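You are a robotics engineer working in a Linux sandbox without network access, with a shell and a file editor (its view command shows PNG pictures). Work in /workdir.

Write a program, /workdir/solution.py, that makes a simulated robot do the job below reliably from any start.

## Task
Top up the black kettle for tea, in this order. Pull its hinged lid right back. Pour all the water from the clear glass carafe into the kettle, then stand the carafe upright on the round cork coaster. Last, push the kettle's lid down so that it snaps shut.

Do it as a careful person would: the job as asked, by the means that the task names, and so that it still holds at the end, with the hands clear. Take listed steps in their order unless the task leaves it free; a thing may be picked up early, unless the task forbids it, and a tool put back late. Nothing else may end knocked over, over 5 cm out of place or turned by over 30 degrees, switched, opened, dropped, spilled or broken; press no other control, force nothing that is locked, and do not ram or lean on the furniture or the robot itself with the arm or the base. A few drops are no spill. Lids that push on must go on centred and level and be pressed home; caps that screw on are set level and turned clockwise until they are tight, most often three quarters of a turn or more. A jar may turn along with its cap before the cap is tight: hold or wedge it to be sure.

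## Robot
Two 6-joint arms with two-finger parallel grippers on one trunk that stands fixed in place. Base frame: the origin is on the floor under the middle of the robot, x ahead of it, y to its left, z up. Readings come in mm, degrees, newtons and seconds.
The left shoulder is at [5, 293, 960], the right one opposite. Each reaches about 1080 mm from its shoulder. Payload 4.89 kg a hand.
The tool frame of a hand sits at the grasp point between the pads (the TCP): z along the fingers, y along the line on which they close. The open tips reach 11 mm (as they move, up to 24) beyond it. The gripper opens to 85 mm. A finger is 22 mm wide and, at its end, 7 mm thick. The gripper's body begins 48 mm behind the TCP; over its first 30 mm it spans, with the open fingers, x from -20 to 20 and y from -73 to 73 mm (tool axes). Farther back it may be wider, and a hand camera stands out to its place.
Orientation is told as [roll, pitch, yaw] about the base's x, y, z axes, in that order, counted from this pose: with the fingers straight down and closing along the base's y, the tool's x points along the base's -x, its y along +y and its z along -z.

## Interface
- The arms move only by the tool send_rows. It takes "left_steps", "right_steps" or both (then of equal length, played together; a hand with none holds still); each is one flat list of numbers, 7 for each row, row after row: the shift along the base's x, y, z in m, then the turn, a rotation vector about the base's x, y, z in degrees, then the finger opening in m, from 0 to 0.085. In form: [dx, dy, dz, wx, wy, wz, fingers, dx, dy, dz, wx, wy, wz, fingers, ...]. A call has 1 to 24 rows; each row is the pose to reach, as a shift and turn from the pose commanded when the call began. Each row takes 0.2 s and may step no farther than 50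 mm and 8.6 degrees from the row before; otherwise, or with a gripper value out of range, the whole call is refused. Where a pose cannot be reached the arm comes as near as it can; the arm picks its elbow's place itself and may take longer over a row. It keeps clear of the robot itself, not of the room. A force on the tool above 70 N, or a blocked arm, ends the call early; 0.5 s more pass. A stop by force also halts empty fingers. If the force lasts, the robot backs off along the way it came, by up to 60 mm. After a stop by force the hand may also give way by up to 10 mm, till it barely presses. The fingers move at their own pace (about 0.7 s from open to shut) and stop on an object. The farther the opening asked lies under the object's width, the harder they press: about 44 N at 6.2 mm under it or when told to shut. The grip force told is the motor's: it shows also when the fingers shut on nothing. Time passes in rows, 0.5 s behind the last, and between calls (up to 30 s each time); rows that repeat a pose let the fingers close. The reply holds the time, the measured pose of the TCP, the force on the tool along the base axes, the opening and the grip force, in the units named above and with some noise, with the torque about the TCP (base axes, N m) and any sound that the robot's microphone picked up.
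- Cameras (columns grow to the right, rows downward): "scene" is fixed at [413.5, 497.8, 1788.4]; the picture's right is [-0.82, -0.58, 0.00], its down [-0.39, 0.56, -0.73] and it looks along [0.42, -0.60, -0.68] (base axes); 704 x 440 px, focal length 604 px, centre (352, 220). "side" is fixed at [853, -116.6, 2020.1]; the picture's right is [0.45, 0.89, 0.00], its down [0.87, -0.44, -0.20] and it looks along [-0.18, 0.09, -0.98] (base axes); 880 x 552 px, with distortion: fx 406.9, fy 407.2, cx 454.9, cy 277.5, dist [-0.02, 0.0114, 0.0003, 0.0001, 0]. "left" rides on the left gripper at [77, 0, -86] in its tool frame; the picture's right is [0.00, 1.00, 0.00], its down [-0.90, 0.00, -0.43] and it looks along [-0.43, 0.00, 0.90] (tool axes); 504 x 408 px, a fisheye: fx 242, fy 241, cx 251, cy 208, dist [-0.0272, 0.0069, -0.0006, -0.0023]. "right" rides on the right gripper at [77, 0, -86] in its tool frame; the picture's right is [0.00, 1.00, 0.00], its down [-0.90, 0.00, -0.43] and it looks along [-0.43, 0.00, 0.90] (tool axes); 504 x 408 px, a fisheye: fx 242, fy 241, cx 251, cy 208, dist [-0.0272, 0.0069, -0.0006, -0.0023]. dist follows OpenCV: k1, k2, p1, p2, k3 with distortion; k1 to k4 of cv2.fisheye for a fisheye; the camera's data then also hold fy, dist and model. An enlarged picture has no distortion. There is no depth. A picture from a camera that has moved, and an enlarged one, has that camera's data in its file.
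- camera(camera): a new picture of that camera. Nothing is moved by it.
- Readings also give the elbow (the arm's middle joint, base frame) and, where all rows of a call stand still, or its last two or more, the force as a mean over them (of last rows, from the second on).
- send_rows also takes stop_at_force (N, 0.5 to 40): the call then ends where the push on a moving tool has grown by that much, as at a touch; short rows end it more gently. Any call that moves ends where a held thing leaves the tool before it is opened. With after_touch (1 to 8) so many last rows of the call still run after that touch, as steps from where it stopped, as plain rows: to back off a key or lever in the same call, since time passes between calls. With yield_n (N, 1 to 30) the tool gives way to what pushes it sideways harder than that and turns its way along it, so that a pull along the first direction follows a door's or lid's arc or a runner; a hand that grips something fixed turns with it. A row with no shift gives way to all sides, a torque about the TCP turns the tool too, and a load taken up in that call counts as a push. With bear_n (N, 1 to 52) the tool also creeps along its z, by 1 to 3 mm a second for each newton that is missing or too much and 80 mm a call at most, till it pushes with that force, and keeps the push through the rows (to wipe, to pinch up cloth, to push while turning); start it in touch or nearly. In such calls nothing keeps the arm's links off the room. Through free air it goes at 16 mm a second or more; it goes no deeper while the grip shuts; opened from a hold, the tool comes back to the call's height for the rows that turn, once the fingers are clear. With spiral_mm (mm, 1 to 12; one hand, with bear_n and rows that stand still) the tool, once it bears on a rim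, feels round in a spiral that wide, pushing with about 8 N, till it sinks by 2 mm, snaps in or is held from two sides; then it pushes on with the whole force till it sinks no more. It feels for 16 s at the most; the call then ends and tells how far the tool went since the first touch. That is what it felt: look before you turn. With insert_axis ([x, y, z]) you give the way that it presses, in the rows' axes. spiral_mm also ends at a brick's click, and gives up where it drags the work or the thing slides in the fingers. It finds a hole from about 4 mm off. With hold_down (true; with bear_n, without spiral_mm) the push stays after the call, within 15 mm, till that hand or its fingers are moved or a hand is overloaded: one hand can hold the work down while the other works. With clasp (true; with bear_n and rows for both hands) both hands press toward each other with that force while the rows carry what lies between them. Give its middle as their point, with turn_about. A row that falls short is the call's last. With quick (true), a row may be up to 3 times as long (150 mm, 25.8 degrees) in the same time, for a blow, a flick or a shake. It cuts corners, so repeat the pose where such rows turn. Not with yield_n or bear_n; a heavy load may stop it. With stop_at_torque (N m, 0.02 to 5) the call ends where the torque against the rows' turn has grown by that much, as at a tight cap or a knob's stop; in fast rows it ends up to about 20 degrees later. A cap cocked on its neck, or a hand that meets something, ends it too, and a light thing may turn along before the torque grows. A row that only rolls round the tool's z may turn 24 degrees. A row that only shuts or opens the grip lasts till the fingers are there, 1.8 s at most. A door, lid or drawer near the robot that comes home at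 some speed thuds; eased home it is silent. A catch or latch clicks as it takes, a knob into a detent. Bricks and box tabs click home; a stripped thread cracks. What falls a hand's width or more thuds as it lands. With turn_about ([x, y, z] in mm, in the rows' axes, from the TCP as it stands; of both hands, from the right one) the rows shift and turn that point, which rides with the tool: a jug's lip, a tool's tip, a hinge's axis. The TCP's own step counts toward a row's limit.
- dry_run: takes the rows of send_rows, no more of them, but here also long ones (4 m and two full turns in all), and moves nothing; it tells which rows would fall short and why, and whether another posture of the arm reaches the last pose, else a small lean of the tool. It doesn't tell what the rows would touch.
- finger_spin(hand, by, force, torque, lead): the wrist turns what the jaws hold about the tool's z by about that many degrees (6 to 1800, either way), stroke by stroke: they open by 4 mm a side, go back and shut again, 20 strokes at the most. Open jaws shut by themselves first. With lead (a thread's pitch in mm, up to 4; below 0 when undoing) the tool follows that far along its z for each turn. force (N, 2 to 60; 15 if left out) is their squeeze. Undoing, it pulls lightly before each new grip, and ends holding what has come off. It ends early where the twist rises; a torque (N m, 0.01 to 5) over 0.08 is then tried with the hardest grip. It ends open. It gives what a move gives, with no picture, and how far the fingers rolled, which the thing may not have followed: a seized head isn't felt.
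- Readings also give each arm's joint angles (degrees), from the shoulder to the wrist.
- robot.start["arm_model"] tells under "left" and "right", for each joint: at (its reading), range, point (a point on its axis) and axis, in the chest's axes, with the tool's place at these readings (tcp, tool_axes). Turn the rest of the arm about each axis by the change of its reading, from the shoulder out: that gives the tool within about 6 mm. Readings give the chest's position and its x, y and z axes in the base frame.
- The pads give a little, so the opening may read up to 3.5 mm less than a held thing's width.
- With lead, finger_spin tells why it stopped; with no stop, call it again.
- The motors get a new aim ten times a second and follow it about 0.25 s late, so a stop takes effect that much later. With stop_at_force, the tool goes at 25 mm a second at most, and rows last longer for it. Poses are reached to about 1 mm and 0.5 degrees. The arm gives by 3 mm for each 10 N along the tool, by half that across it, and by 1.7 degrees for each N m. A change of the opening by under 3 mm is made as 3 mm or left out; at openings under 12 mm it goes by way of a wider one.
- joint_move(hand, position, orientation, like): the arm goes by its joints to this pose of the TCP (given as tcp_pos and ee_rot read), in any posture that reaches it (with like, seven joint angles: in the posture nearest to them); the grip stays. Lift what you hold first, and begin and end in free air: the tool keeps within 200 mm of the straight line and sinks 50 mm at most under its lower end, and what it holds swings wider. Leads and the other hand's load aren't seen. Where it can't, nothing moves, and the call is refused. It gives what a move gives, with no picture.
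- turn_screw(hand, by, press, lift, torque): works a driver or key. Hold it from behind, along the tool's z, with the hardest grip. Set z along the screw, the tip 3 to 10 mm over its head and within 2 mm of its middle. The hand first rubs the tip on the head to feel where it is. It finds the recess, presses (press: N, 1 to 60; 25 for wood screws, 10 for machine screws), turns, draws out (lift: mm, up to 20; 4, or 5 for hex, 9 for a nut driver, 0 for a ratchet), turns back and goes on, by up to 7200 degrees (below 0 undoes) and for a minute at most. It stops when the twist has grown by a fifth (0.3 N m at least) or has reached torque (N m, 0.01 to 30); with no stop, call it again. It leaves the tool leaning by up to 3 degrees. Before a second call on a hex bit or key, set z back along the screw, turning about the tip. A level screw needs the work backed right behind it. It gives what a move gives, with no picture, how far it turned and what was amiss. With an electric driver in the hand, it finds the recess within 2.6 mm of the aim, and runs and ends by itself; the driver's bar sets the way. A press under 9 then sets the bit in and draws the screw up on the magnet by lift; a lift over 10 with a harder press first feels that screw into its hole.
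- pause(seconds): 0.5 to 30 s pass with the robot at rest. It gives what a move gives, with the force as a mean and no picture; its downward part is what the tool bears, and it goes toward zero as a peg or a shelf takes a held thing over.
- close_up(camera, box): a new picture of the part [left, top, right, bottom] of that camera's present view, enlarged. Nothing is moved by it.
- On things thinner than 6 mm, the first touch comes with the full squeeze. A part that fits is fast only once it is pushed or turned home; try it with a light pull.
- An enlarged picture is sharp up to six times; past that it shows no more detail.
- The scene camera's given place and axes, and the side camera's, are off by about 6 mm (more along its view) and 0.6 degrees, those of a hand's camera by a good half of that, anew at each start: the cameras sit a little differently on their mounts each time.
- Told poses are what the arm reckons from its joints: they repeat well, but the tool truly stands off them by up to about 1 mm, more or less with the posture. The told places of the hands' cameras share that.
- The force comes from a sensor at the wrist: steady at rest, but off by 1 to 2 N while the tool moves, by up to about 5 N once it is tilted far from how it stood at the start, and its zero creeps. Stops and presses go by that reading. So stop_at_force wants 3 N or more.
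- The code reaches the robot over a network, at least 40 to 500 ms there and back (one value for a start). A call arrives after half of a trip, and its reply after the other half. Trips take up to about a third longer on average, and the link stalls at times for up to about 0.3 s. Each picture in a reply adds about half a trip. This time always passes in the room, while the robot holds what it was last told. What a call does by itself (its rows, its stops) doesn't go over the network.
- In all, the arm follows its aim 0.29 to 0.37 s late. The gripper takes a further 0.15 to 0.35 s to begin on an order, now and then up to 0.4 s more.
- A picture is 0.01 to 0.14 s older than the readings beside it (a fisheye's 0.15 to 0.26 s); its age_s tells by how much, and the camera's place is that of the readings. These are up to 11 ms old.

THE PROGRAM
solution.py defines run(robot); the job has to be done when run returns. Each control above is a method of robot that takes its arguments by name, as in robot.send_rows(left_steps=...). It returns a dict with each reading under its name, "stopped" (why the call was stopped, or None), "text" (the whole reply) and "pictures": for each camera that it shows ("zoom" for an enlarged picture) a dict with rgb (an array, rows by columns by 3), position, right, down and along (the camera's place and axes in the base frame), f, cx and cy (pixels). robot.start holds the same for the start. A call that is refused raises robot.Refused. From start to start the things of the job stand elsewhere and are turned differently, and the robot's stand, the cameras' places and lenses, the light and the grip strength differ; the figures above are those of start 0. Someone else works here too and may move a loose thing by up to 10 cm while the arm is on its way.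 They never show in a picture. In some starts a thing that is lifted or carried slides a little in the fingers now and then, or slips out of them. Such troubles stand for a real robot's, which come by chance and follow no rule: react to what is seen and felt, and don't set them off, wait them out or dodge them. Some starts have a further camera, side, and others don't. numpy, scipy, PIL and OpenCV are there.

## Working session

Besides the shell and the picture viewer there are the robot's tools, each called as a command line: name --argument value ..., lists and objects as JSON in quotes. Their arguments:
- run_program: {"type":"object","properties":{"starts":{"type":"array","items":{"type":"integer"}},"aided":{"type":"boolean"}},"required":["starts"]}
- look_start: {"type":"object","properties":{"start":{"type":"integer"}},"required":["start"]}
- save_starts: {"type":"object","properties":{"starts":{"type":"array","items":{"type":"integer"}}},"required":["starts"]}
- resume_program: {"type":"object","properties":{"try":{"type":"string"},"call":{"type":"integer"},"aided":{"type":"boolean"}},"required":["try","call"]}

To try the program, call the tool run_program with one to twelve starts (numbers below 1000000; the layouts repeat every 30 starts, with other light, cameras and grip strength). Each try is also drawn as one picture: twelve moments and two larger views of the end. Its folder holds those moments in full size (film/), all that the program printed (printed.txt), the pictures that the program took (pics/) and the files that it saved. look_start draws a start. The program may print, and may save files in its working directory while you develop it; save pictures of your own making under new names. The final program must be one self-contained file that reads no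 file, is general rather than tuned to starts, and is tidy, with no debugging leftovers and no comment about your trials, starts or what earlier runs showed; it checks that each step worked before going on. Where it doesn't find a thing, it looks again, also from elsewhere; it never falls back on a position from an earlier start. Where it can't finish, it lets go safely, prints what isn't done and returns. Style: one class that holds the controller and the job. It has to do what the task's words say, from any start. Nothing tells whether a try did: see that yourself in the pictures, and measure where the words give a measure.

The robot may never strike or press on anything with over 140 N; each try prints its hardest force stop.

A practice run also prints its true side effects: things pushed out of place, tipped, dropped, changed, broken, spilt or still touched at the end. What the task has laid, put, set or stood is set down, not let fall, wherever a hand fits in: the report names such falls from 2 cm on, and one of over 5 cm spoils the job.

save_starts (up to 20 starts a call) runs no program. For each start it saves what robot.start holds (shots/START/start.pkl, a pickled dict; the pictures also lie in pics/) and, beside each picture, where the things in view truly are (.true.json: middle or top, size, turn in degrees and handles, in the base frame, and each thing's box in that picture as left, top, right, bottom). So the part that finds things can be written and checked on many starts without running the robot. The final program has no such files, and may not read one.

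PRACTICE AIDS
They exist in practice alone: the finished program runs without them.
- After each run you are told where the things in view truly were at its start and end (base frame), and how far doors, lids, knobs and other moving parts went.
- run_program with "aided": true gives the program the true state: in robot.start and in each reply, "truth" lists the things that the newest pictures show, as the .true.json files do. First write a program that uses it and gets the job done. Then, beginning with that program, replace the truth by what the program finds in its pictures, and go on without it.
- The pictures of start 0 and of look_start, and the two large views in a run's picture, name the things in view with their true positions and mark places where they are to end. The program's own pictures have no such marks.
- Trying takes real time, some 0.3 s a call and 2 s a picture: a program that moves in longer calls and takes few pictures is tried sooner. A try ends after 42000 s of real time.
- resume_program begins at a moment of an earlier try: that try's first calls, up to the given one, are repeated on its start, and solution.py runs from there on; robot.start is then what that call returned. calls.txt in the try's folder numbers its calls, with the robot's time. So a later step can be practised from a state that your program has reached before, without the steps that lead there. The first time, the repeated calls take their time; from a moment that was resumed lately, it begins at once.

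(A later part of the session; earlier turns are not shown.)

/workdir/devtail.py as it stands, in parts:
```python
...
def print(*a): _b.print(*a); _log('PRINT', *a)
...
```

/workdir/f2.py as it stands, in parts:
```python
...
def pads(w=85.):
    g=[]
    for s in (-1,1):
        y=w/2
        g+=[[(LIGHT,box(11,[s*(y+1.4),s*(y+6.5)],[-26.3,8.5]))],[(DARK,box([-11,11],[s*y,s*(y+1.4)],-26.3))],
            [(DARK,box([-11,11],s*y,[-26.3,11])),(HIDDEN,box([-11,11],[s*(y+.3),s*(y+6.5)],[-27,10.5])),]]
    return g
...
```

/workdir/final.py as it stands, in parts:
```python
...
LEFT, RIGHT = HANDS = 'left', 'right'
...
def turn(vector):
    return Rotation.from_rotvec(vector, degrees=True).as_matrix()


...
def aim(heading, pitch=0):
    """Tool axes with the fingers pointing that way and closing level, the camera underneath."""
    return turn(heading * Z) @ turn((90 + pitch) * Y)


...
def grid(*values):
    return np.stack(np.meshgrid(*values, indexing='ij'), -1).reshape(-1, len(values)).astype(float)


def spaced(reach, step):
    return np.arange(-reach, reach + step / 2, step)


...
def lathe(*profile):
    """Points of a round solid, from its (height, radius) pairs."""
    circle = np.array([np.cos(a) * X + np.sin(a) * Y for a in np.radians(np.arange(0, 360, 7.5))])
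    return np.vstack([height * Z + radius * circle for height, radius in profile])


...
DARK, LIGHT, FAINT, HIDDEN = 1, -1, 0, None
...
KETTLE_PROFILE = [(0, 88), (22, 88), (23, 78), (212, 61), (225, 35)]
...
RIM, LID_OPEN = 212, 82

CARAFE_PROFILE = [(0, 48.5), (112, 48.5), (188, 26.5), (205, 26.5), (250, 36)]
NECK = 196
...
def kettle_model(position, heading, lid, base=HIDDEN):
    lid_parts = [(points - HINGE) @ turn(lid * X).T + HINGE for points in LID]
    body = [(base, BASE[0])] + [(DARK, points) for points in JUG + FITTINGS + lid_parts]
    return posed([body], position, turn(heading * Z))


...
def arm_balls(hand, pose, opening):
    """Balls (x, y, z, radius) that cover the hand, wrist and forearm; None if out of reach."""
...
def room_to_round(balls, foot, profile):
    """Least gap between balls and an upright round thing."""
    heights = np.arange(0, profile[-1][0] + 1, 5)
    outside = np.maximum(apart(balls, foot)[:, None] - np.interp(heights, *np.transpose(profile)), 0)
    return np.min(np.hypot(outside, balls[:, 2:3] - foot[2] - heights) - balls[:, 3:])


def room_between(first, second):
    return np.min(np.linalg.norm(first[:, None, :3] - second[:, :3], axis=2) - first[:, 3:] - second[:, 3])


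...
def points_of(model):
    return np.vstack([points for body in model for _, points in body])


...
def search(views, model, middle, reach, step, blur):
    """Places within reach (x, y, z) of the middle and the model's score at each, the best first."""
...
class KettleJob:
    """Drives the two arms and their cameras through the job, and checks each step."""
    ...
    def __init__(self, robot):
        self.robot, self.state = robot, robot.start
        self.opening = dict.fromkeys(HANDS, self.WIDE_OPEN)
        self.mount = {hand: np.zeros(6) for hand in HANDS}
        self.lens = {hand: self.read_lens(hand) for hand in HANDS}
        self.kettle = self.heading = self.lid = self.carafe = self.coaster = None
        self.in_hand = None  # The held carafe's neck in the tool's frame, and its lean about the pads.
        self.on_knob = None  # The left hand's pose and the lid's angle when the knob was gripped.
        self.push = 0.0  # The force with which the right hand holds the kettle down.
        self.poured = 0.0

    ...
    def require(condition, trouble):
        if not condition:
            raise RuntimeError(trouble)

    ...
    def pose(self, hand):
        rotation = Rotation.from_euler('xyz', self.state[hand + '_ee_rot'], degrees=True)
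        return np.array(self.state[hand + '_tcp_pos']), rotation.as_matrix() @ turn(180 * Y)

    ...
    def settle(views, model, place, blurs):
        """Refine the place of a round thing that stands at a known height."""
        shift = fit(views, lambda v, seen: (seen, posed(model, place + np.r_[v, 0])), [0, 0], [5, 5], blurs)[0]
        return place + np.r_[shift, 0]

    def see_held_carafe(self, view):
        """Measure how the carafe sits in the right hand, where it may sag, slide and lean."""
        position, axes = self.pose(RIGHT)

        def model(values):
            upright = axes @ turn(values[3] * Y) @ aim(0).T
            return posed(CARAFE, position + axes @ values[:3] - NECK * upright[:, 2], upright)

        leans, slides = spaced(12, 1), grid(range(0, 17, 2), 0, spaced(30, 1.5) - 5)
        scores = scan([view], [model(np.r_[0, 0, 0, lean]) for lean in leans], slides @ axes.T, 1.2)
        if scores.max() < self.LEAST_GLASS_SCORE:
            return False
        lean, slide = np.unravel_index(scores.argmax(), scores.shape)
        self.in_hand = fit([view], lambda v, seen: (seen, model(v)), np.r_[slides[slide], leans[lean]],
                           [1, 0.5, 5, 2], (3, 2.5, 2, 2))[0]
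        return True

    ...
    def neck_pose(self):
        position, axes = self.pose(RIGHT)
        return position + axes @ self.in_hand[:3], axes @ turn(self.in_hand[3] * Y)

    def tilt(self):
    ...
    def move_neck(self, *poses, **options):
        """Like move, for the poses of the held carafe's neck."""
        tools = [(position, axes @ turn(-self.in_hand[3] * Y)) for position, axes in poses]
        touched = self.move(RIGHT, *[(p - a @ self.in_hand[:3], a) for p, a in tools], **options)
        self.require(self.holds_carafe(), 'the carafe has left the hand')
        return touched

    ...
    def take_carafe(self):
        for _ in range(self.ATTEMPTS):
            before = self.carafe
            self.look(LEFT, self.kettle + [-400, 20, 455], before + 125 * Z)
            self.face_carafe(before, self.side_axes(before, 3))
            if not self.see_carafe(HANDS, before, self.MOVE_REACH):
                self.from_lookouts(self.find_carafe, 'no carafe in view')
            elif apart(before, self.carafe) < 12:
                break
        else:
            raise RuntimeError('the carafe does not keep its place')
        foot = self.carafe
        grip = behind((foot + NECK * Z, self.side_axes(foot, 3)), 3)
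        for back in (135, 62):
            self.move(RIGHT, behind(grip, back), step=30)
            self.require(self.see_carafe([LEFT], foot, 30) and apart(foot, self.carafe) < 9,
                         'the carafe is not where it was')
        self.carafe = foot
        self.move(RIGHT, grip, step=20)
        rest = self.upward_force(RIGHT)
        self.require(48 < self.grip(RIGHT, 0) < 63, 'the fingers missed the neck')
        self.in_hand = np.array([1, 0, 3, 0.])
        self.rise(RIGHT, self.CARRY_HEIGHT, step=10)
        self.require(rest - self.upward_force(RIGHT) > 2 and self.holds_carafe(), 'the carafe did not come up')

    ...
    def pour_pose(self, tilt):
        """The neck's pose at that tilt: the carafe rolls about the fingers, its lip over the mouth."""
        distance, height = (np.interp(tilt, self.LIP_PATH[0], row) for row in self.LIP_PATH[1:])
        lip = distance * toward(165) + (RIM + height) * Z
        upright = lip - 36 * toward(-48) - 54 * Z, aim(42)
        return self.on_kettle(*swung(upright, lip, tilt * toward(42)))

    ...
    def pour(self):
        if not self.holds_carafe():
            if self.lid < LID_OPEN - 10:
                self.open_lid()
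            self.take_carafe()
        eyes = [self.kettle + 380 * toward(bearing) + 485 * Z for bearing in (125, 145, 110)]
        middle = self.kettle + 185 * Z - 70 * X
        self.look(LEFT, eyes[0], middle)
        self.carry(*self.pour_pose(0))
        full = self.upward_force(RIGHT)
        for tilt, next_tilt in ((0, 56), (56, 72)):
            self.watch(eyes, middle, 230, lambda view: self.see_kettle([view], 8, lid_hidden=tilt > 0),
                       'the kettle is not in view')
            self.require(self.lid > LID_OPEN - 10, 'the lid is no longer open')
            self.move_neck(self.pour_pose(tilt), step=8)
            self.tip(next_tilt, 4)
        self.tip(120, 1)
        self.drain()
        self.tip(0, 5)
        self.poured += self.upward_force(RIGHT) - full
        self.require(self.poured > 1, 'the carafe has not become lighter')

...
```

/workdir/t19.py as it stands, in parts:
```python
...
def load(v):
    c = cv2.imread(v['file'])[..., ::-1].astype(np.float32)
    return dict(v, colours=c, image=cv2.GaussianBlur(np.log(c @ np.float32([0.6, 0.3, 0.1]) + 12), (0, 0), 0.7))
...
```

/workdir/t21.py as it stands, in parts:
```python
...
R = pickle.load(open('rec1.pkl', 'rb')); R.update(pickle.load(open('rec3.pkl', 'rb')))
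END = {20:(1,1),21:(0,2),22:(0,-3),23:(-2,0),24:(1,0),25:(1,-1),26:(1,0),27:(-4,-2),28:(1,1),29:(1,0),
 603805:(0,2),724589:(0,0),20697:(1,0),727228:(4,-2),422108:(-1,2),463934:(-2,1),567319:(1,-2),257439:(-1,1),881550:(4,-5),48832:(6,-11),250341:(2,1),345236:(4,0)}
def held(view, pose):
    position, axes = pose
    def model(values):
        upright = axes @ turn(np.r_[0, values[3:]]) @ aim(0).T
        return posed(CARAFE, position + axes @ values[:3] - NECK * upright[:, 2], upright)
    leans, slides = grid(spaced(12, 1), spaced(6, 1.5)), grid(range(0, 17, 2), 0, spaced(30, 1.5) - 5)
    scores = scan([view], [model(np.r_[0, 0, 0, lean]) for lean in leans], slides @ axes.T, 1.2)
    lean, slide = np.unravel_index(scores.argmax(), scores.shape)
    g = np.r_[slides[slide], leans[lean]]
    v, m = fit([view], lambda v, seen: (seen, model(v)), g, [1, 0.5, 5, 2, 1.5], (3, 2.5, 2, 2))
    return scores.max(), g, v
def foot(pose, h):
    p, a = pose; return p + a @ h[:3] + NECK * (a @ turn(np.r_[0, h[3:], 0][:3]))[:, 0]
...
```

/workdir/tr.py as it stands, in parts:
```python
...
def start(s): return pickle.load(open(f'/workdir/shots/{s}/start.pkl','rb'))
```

View /tmp/foot.png

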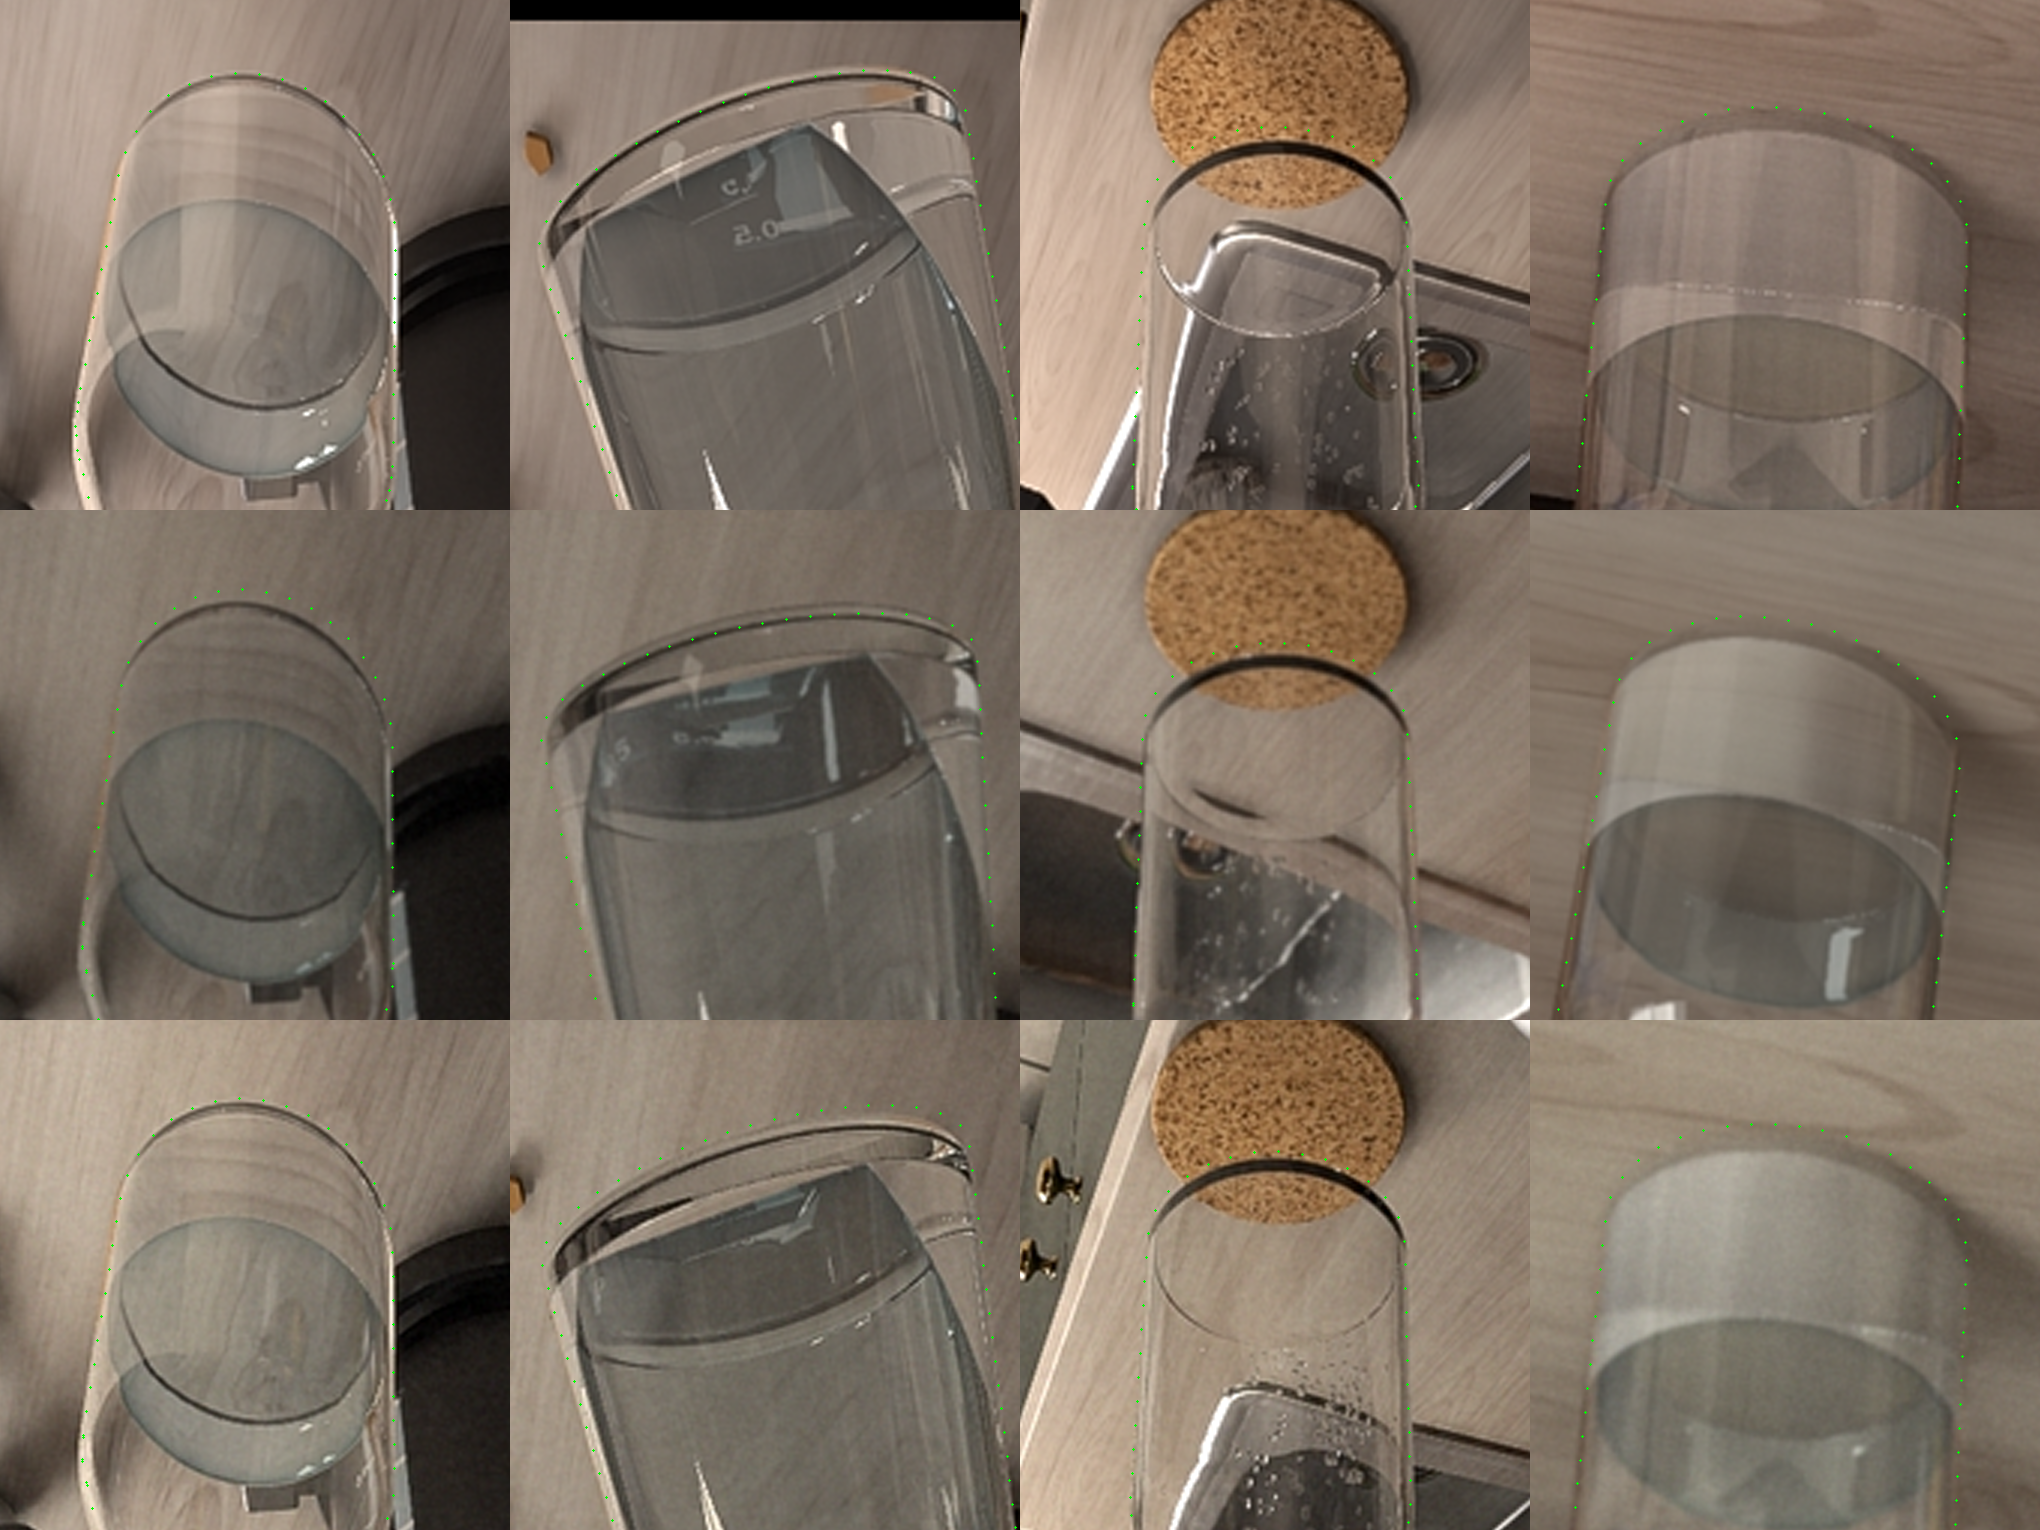

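```bash
cd /workdir && cat > t22.py <<'E'
import t21, final, sys
from t21 import *
TRUE = {20:(973,-179),21:(897,-188),22:(884,-137),23:(829,-191),24:(916,-143),25:(1020,-147),26:(1048,-180),27:(986,-244),28:(989,-182),29:(1044,-118),8:(785,-73),14:(723,-172),19:(1016,-128),9:(1000,-159),0:(1060,-228)}
def make(z0):
    prof = [(z0, 48.5)] + CARAFE_PROFILE[1:]
    return [[(FAINT, lathe(*pair)) for pair in zip(prof, prof[1:])], [(FAINT, lathe((250, 35)))]]
ZS = (0, 4, 6, 8)
def one(r):
    n = int(r.split('start')[1]); out = {}
    for z0 in ZS:
        t21.CARAFE = M = make(z0); H = []; N = []
        for e in R[r]:
            views = [load(v) for v in e['views']]
            if e['kind'] == 'held' and z0:
                s, g, v = held(views[0], e['pose']); H.append((e['by'], s, v, (foot(e['pose'], v) - foot(e['pose'], [x for x in [e['in_hand']]][0]))[:2]))
            if e['kind'] == 'near' and e['score'] > 0.4 - 0.25 * ('019' in r):
                p, s = search(views, M, e['best'], (30, 30, 0), 2, 1.2)
                N.append((len(views), s[0], KettleJob.settle(views, M, p[0], (3, 2.5, 2, 2))[:2] - TRUE[n % 30]))
        out[z0] = H, N
    return n, out
if __name__ == '__main__':
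    with Pool(2) as p: O = dict(p.map(one, [r for r in sorted(R) if '017' not in r], 1))
    pickle.dump(O, open('o22.pkl', 'wb'))
    for z0 in ZS:
        print('z0', z0)
        for k in range(5):
            E = np.array([o[z0][1][k][2] for o in O.values()]); S = [o[z0][1][k][1] for o in O.values()]
            print('   near', k, 'score min %.2f med %.2f' % (min(S), np.median(S)), 'mean', E.mean(0), 'max %.1f' % np.linalg.norm(E, axis=1).max())
        if z0:
            for k in (0, 1, 2, -1):
                V = np.array([o[z0][0][k][2] for o in O.values()]); S = [o[z0][0][k][1] for o in O.values()]
                print('   held', k, 'score min %.2f med %.2f' % (min(S), np.median(S)), 'median', np.median(V, 0), 'roll', np.sort(V[:, 4]))
            E = np.array([np.array(END[n]) - o[z0][0][-1][3] for n, o in O.items()]); print('   end mean', E.mean(0), np.sort(np.linalg.norm(E, axis=1)))
E
export OMP_NUM_THREADS=1 OPENBLAS_NUM_THREADS=1; time python3 t22.py
```

```text
z0 0
   near 0 score min 0.24 med 0.30 mean [-0.2 -0.3] max 3.2
   near 1 score min 0.22 med 0.31 mean [ 0.9 -0.2] max 5.5
   near 2 score min 0.23 med 0.28 mean [ 0.4 -0.2] max 2.4
   near 3 score min 0.20 med 0.28 mean [ 0.4 -0.5] max 4.2
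   near 4 score min 0.21 med 0.27 mean [ 0.6 -0.8] max 5.0
z0 4
   near 0 score min 0.23 med 0.29 mean [-0.4 -0.3] max 3.4
   near 1 score min 0.24 med 0.30 mean [ 1.3 -0.2] max 6.5
   near 2 score min 0.24 med 0.29 mean [ 0.5 -0.2] max 2.5
   near 3 score min 0.21 med 0.28 mean [ 1. -1.] max 7.0
   near 4 score min 0.21 med 0.27 mean [ 1.1 -1.2] max 7.4
   held 0 score min 0.24 med 0.29 median [ 2.1  0.2  2.3 -0.5 -0.4] roll [-1.7 -1.  -0.8 -0.7 -0.6 -0.6 -0.5 -0.5 -0.5 -0.4 -0.4 -0.4 -0.4 -0.3 -0.3 -0.3 -0.2 -0.2 -0.2 -0.1 -0.1  0.2]
   held 1 score min 0.25 med 0.31 median [ 1.4  0.2  3.2 -0.2 -1.3] roll [-6.2 -5.6 -4.6 -2.6 -2.4 -2.2 -1.9 -1.9 -1.7 -1.4 -1.4 -1.2 -1.2 -1.  -1.  -0.6 -0.5 -0.4 -0.4 -0.2  0.4  0.9]
   held 2 score min 0.22 med 0.28 median [ 2.  -0.  -0.1 -1.3 -1.5] roll [-5.1 -3.6 -2.9 -2.3 -2.3 -2.2 -1.9 -1.7 -1.7 -1.7 -1.5 -1.5 -1.4 -1.4 -1.3 -1.3 -1.3 -1.3 -1.2 -1.1 -1.1 -1. ]
   held -1 score min 0.22 med 0.27 median [ 2.2 -0.   0.4 -1.  -1.4] roll [-5.2 -2.8 -2.7 -2.5 -2.1 -1.8 -1.8 -1.8 -1.5 -1.5 -1.4 -1.4 -1.3 -1.2 -1.2 -1.2 -1.2 -1.2 -1.2 -1.  -0.9 -0.4]
   end mean [-2.4  3.9] [2.3 2.4 2.6 3.5 3.9 3.9 3.9 4.  4.3 4.6 4.9 4.9 5.3 5.6 5.7 5.8 6.  6.3 6.5 6.5 7.2 7.5]
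z0 6
   near 0 score min 0.25 med 0.30 mean [ 0.2 -0.4] max 3.8
   near 1 score min 0.24 med 0.32 mean [ 1.4 -0.2] max 5.7
   near 2 score min 0.24 med 0.30 mean [ 0.7 -0.2] max 2.6
   near 3 score min 0.22 med 0.30 mean [ 1.4 -1.3] max 5.4
   near 4 score min 0.23 med 0.29 mean [ 1.5 -1.4] max 5.8
   held 0 score min 0.23 med 0.29 median [ 2.2  0.2  2.3 -0.6 -0.1] roll [-1.5 -0.6 -0.5 -0.4 -0.4 -0.3 -0.3 -0.3 -0.2 -0.2 -0.2 -0.1 -0.1 -0.1 -0.1 -0.   0.   0.   0.1  0.1  0.1  0.4]
   held 1 score min 0.23 med 0.27 median [ 2.   0.4  3.3 -0.1 -1.7] roll [-5.6 -5.2 -4.3 -3.6 -3.1 -2.9 -2.7 -2.7 -2.5 -1.9 -1.8 -1.6 -1.5 -1.1 -1.  -0.9 -0.7 -0.5 -0.5 -0.4 -0.2  0.3]
   held 2 score min 0.23 med 0.28 median [ 2.1  0.   0.1 -1.4 -1.1] roll [-4.7 -3.1 -2.4 -1.9 -1.8 -1.6 -1.4 -1.3 -1.3 -1.2 -1.1 -1.1 -1.  -1.  -0.9 -0.9 -0.9 -0.8 -0.7 -0.7 -0.5 -0.5]
   held -1 score min 0.21 med 0.27 median [ 2.3  0.   0.4 -1.1 -1. ] roll [-4.7 -2.5 -2.3 -1.9 -1.4 -1.4 -1.4 -1.3 -1.1 -1.  -1.  -0.9 -0.9 -0.9 -0.9 -0.8 -0.7 -0.6 -0.6 -0.5 -0.4 -0. ]
   end mean [-1.7  2.4] [0.3 1.4 1.7 1.9 2.5 2.7 2.8 2.8 2.9 3.  3.5 3.6 3.6 3.7 3.9 4.  4.2 4.7 4.8 5.1 5.5 5.8]
z0 8
   near 0 score min 0.26 med 0.32 mean [-0.2 -0.3] max 3.1
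   near 1 score min 0.25 med 0.34 mean [ 0.5 -0.3] max 4.4
   near 2 score min 0.26 med 0.31 mean [ 0.3 -0.2] max 2.3
   near 3 score min 0.22 med 0.32 mean [ 0.4 -0.5] max 3.6
   near 4 score min 0.23 med 0.30 mean [ 0.4 -0.6] max 3.9
   held 0 score min 0.23 med 0.28 median [ 2.3  0.2  2.4 -0.7  0.1] roll [-1.4 -0.4 -0.3 -0.2 -0.1 -0.1 -0.1 -0.   0.   0.   0.1  0.1  0.1  0.2  0.2  0.2  0.2  0.2  0.3  0.3  0.6  0.7]
   held 1 score min 0.23 med 0.30 median [ 0.2 -0.   2.9 -0.3 -0.8] roll [-4.9 -4.6 -4.6 -4.4 -2.3 -1.8 -1.7 -1.2 -1.1 -0.9 -0.9 -0.7 -0.4 -0.2 -0.1 -0.   0.   0.1  0.2  0.3  0.5  0.8]
   held 2 score min 0.22 med 0.27 median [ 2.2  0.1  0.1 -1.5 -0.6] roll [-4.3 -2.7 -2.  -1.4 -1.4 -1.2 -1.  -0.9 -0.9 -0.7 -0.7 -0.5 -0.4 -0.3 -0.3 -0.3 -0.2 -0.1 -0.1 -0.1 -0.1  0.2]
   held -1 score min 0.20 med 0.27 median [ 2.4  0.   0.4 -1.2 -0.3] roll [-4.2 -2.1 -1.7 -1.4 -1.  -1.  -0.9 -0.8 -0.6 -0.6 -0.3 -0.3 -0.3 -0.2 -0.2 -0.2 -0.2 -0.2 -0.1 -0.1 -0.   0.4]
   end mean [-0.8  0.8] [0.5 0.5 0.8 0.9 1.1 1.1 1.4 1.5 1.7 2.  2.1 2.2 2.3 2.5 2.6 2.6 2.7 2.8 3.2 3.3 3.8 4.9]
real	7m43.746s
user	15m6.858s
sys	0m6.358s
```

```bash
cd /workdir && cp final.py final_v3.py && python3 - <<'E'
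s=open('final.py').read()
def rep(a,b):
    global s
    assert s.count(a)==1,(a,s.count(a)); s=s.replace(a,b)
rep('''CARAFE_PROFILE = [(0, 48.5),''','''# The carafe's outline begins above its thick clear foot.
CARAFE_PROFILE = [(8, 48.5),''')
rep('''in the tool's frame, and its lean about the pads.''','''in the tool's frame, and its turns about y and z.''')
rep('''upright = axes @ turn(values[3] * Y) @ aim(0).T''','''upright = axes @ turn(np.r_[0, values[3:]]) @ aim(0).T''')
rep('''        leans, slides = spaced(12, 1), grid(range(0, 17, 2), 0, spaced(30, 1.5) - 5)
''','''        leans, slides = grid(spaced(12, 1), spaced(6, 1.5)), grid(range(0, 17, 2), 0, spaced(30, 1.5) - 5)
''')
rep('''[1, 0.5, 5, 2], (3, 2.5, 2, 2))[0]''','''[1, 0.5, 5, 2, 1.5], (3, 2.5, 2, 2))[0]''')
rep('''axes @ turn(self.in_hand[3] * Y)
''','''axes @ turn(np.r_[0, self.in_hand[3:]])
''')
rep('''axes @ turn(-self.in_hand[3] * Y)) for''','''axes @ turn(np.r_[0, self.in_hand[3:]]).T) for''')
rep('''np.array([1, 0, 3, 0.])''','''np.array([1, 0, 3, 0, 0.])''')
open('final.py','w').write(s)
E
diff final_v3.py final.py; grep -n "in_hand\|CARAFE_PROFILE" final.py; awk 'length>118' final.py
python3 - <<'E'
import pickle
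from final import *
class R: start=pickle.load(open('shots/0/start.pkl','rb'))
j=KettleJob(R); j.heading=0
for k in ((850,57),(850,157),(950,57),(950,157)):
    j.kettle=np.array([*k,845.]); lid=points_of(kettle_model(j.kettle,0,82))[-600:]
    row=[]
    for h in ([1,0,3,0,0],[1,0,3,0,-6],[1,0,3,0,3],[14,0,3,-2,-6],[1,0,-10,-7,-6]):
        h=np.array(h,float); room=[]
        for t in range(0,121,5):
            p,a=j.pour_pose(t); a=a@turn(np.r_[0,h[3:]]).T; b=arm_balls(RIGHT,(p-a@h[:3],a),55)
            room.append((room_to_round(b,j.kettle,KETTLE_PROFILE[:-1]),room_between(b,np.c_[lid,np.zeros(len(lid))])))
        row.append(np.min(room,0).round())
    print(k,row)
E
```

```text
91c91,92
< CARAFE_PROFILE = [(0, 48.5), (112, 48.5), (188, 26.5), (205, 26.5), (250, 36)]
---
> # The carafe's outline begins above its thick clear foot.
> CARAFE_PROFILE = [(8, 48.5), (112, 48.5), (188, 26.5), (205, 26.5), (250, 36)]
376c377
<         self.in_hand = None  # The held carafe's neck in the tool's frame, and its lean about the pads.
---
>         self.in_hand = None  # The held carafe's neck in the tool's frame, and its turns about y and z.
657c658
<             upright = axes @ turn(values[3] * Y) @ aim(0).T
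---
>             upright = axes @ turn(np.r_[0, values[3:]]) @ aim(0).T
660c661
<         leans, slides = spaced(12, 1), grid(range(0, 17, 2), 0, spaced(30, 1.5) - 5)
---
>         leans, slides = grid(spaced(12, 1), spaced(6, 1.5)), grid(range(0, 17, 2), 0, spaced(30, 1.5) - 5)
666c667
<                            [1, 0.5, 5, 2], (3, 2.5, 2, 2))[0]
---
>                            [1, 0.5, 5, 2, 1.5], (3, 2.5, 2, 2))[0]
812c813
<         return position + axes @ self.in_hand[:3], axes @ turn(self.in_hand[3] * Y)
---
>         return position + axes @ self.in_hand[:3], axes @ turn(np.r_[0, self.in_hand[3:]])
819c820
<         tools = [(position, axes @ turn(-self.in_hand[3] * Y)) for position, axes in poses]
---
>         tools = [(position, axes @ turn(np.r_[0, self.in_hand[3:]]).T) for position, axes in poses]
853c854
<         self.in_hand = np.array([1, 0, 3, 0.])
---
>         self.in_hand = np.array([1, 0, 3, 0, 0.])
92:CARAFE_PROFILE = [(8, 48.5), (112, 48.5), (188, 26.5), (205, 26.5), (250, 36)]
94:CARAFE = [[(FAINT, lathe(*pair)) for pair in zip(CARAFE_PROFILE, CARAFE_PROFILE[1:])],
377:        self.in_hand = None  # The held carafe's neck in the tool's frame, and its turns about y and z.
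483:        self.in_hand = None
666:        self.in_hand = fit([view], lambda v, seen: (seen, model(v)), np.r_[slides[slide], leans[lean]],
727:                room = min(room_to_round(balls, self.carafe, CARAFE_PROFILE), room_between(balls, left_arm),
809:        return self.in_hand is not None and self.width(RIGHT) > 45
813:        return position + axes @ self.in_hand[:3], axes @ turn(np.r_[0, self.in_hand[3:]])
820:        tools = [(position, axes @ turn(np.r_[0, self.in_hand[3:]]).T) for position, axes in poses]
821:        touched = self.move(RIGHT, *[(p - a @ self.in_hand[:3], a) for p, a in tools], **options)
854:        self.in_hand = np.array([1, 0, 3, 0, 0.])
921:                self.carafe, self.in_hand = foot, None
(850, 57) [array([17., 16.]), array([19., 13.]), array([16., 15.]), array([12., -1.]), array([13., -2.])]
(850, 157) [array([17., 16.]), array([19., 13.]), array([16., 15.]), array([12., -1.]), array([13., -2.])]
(950, 57) [array([17., 16.]), array([19., 13.]), array([16., 15.]), array([12., -1.]), array([13., -2.])]Traceback (most recent call last):
  File "<stdin>", line 12, in <module>
  File "/workdir/final.py", line 181, in room_to_round
    outside = np.maximum(apart(balls, foot)[:, None] - np.interp(heights, *np.transpose(profile)), 0)
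                         ~~~~~^^^^^^^^^^^^^
  File "/workdir/final.py", line 38, in apart
    return np.linalg.norm(first[..., :2] - second[..., :2], axis=-1)
                          ~~~~~^^^^^^^^^
TypeError: 'NoneType' object is not subscriptable
```

```bash
cd /workdir && python3 - <<'E'
import pickle
from final import *
np.set_printoptions(precision=0,suppress=True,linewidth=200)
class R: start=pickle.load(open('shots/0/start.pkl','rb'))
j=KettleJob(R); j.heading=0
def run(k,h):
    j.kettle=np.array([*k,845.]); body=kettle_model(j.kettle,0,82)[0]
    lid=np.vstack([p for _,p in body[-4:]]); out=[]; h=np.array(h,float); none=[]
    for t in range(0,121,5):
        p,a=j.pour_pose(t); a=a@turn(np.r_[0,h[3:]]).T; pose=(p-a@h[:3],a); b=arm_balls(RIGHT,pose,55)
        if b is None: none.append(t); continue
        d=np.linalg.norm(b[:,None,:3]-lid,axis=2).min(1)-b[:,3]
        out.append((d.min(),t,((b[d.argmin(),:3]-pose[0])@a).round().tolist(),b[d.argmin(),3]))
    print(k,h,'lid room %.0f at tilt %d ball %s r%d'%min(out),'unreachable',none)
for h in ([1,0,3,0,0],[1,0,3,0,-5],[14,0,3,-2,0],[14,0,3,-2,-5],[12,0,2,0,-4.5],[1,0,-10,-7,0],[1,0,-10,-7,-5],[1,0,3,-7,0],[1,0,3,-7,-5],[0,0,-5,-2,-4]): run((900,107),h)
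for h in ([1,0,3,0,0],[1,0,3,0,-6],[1,0,3,0,3],[14,0,3,-2,0],[14,0,3,-2,-6],[1,0,-10,-7,0],[1,0,-10,-7,-6]): run((950,157),h)
E
```

```text
(900, 107) [1. 0. 3. 0. 0.] lid room 16 at tilt 120 ball [-44.0, -0.0, -95.0] r19 unreachable []
(900, 107) [ 1.  0.  3.  0. -5.] lid room 14 at tilt 120 ball [0.0, 51.0, -54.0] r18 unreachable []
(900, 107) [14.  0.  3. -2.  0.] lid room 4 at tilt 120 ball [0.0, 51.0, -54.0] r18 unreachable []
(900, 107) [14.  0.  3. -2. -5.] lid room -0 at tilt 120 ball [0.0, 51.0, -54.0] r18 unreachable []
(900, 107) [12.  0.  2.  0. -4.] lid room 4 at tilt 120 ball [-0.0, 51.0, -54.0] r18 unreachable []
(900, 107) [  1.   0. -10.  -7.   0.] lid room -4 at tilt 120 ball [-44.0, 0.0, -95.0] r19 unreachable []
(900, 107) [  1.   0. -10.  -7.  -5.] lid room -3 at tilt 120 ball [-44.0, 0.0, -95.0] r19 unreachable []
(900, 107) [ 1.  0.  3. -7.  0.] lid room 7 at tilt 120 ball [-44.0, 0.0, -95.0] r19 unreachable []
(900, 107) [ 1.  0.  3. -7. -5.] lid room 7 at tilt 120 ball [0.0, 51.0, -54.0] r18 unreachable []
(900, 107) [ 0.  0. -5. -2. -4.] lid room 8 at tilt 120 ball [-44.0, 0.0, -95.0] r19 unreachable []
(950, 157) [1. 0. 3. 0. 0.] lid room 16 at tilt 120 ball [-44.0, -0.0, -95.0] r19 unreachable []
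(950, 157) [ 1.  0.  3.  0. -6.] lid room 13 at tilt 120 ball [-0.0, 51.0, -54.0] r18 unreachable []
(950, 157) [1. 0. 3. 0. 3.] lid room 15 at tilt 120 ball [-44.0, 0.0, -95.0] r19 unreachable []
(950, 157) [14.  0.  3. -2.  0.] lid room 4 at tilt 120 ball [0.0, 51.0, -54.0] r18 unreachable []
(950, 157) [14.  0.  3. -2. -6.] lid room -1 at tilt 120 ball [0.0, 51.0, -54.0] r18 unreachable []
(950, 157) [  1.   0. -10.  -7.   0.] lid room 4 at tilt 95 ball [-44.0, 0.0, -95.0] r19 unreachable [100, 105, 110, 115, 120]
(950, 157) [  1.   0. -10.  -7.  -6.] lid room 7 at tilt 90 ball [-44.0, 0.0, -95.0] r19 unreachable [95, 100, 105, 110, 115, 120]
```

```bash
cd /workdir && python3 - <<'E'
s=open('final.py').read()
a='''            self.require(self.lid > LID_OPEN - 10, 'the lid is no longer open')
'''
assert s.count(a)==1
s=s.replace(a,a+'''            self.in_hand[4] = 0  # Making up for a droop would bring the gripper too near the lid.
''')
open('final.py','w').write(s)
import numpy as np
rng=np.random.default_rng(11)
print([int(30*k+l) for k,l in zip(rng.integers(10,30000,10),[1,2,3,4,5,6,7,10,11,22])])
E
python3 -c "import final" && cp final.py solution.py && sed -n '/    def pour(self)/,/has not become lighter/p' solution.py
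```

```text
[120661, 115952, 717423, 449494, 531155, 541446, 641047, 26110, 437111, 133402]
    def pour(self):
        if not self.holds_carafe():
            if self.lid < LID_OPEN - 10:
                self.open_lid()
            self.take_carafe()
        eyes = [self.kettle + 380 * toward(bearing) + 485 * Z for bearing in (125, 145, 110)]
        middle = self.kettle + 185 * Z - 70 * X
        self.look(LEFT, eyes[0], middle)
        self.carry(*self.pour_pose(0))
        full = self.upward_force(RIGHT)
        for tilt, next_tilt in ((0, 56), (56, 72)):
            self.watch(eyes, middle, 230, lambda view: self.see_kettle([view], 8, lid_hidden=tilt > 0),
                       'the kettle is not in view')
            self.require(self.lid > LID_OPEN - 10, 'the lid is no longer open')
            self.in_hand[4] = 0  # Making up for a droop would bring the gripper too near the lid.
            self.move_neck(self.pour_pose(tilt), step=8)
            self.tip(next_tilt, 4)
        self.tip(120, 1)
        self.drain()
        self.tip(0, 5)
        self.poured += self.upward_force(RIGHT) - full
        self.require(self.poured > 1, 'the carafe has not become lighter')
```

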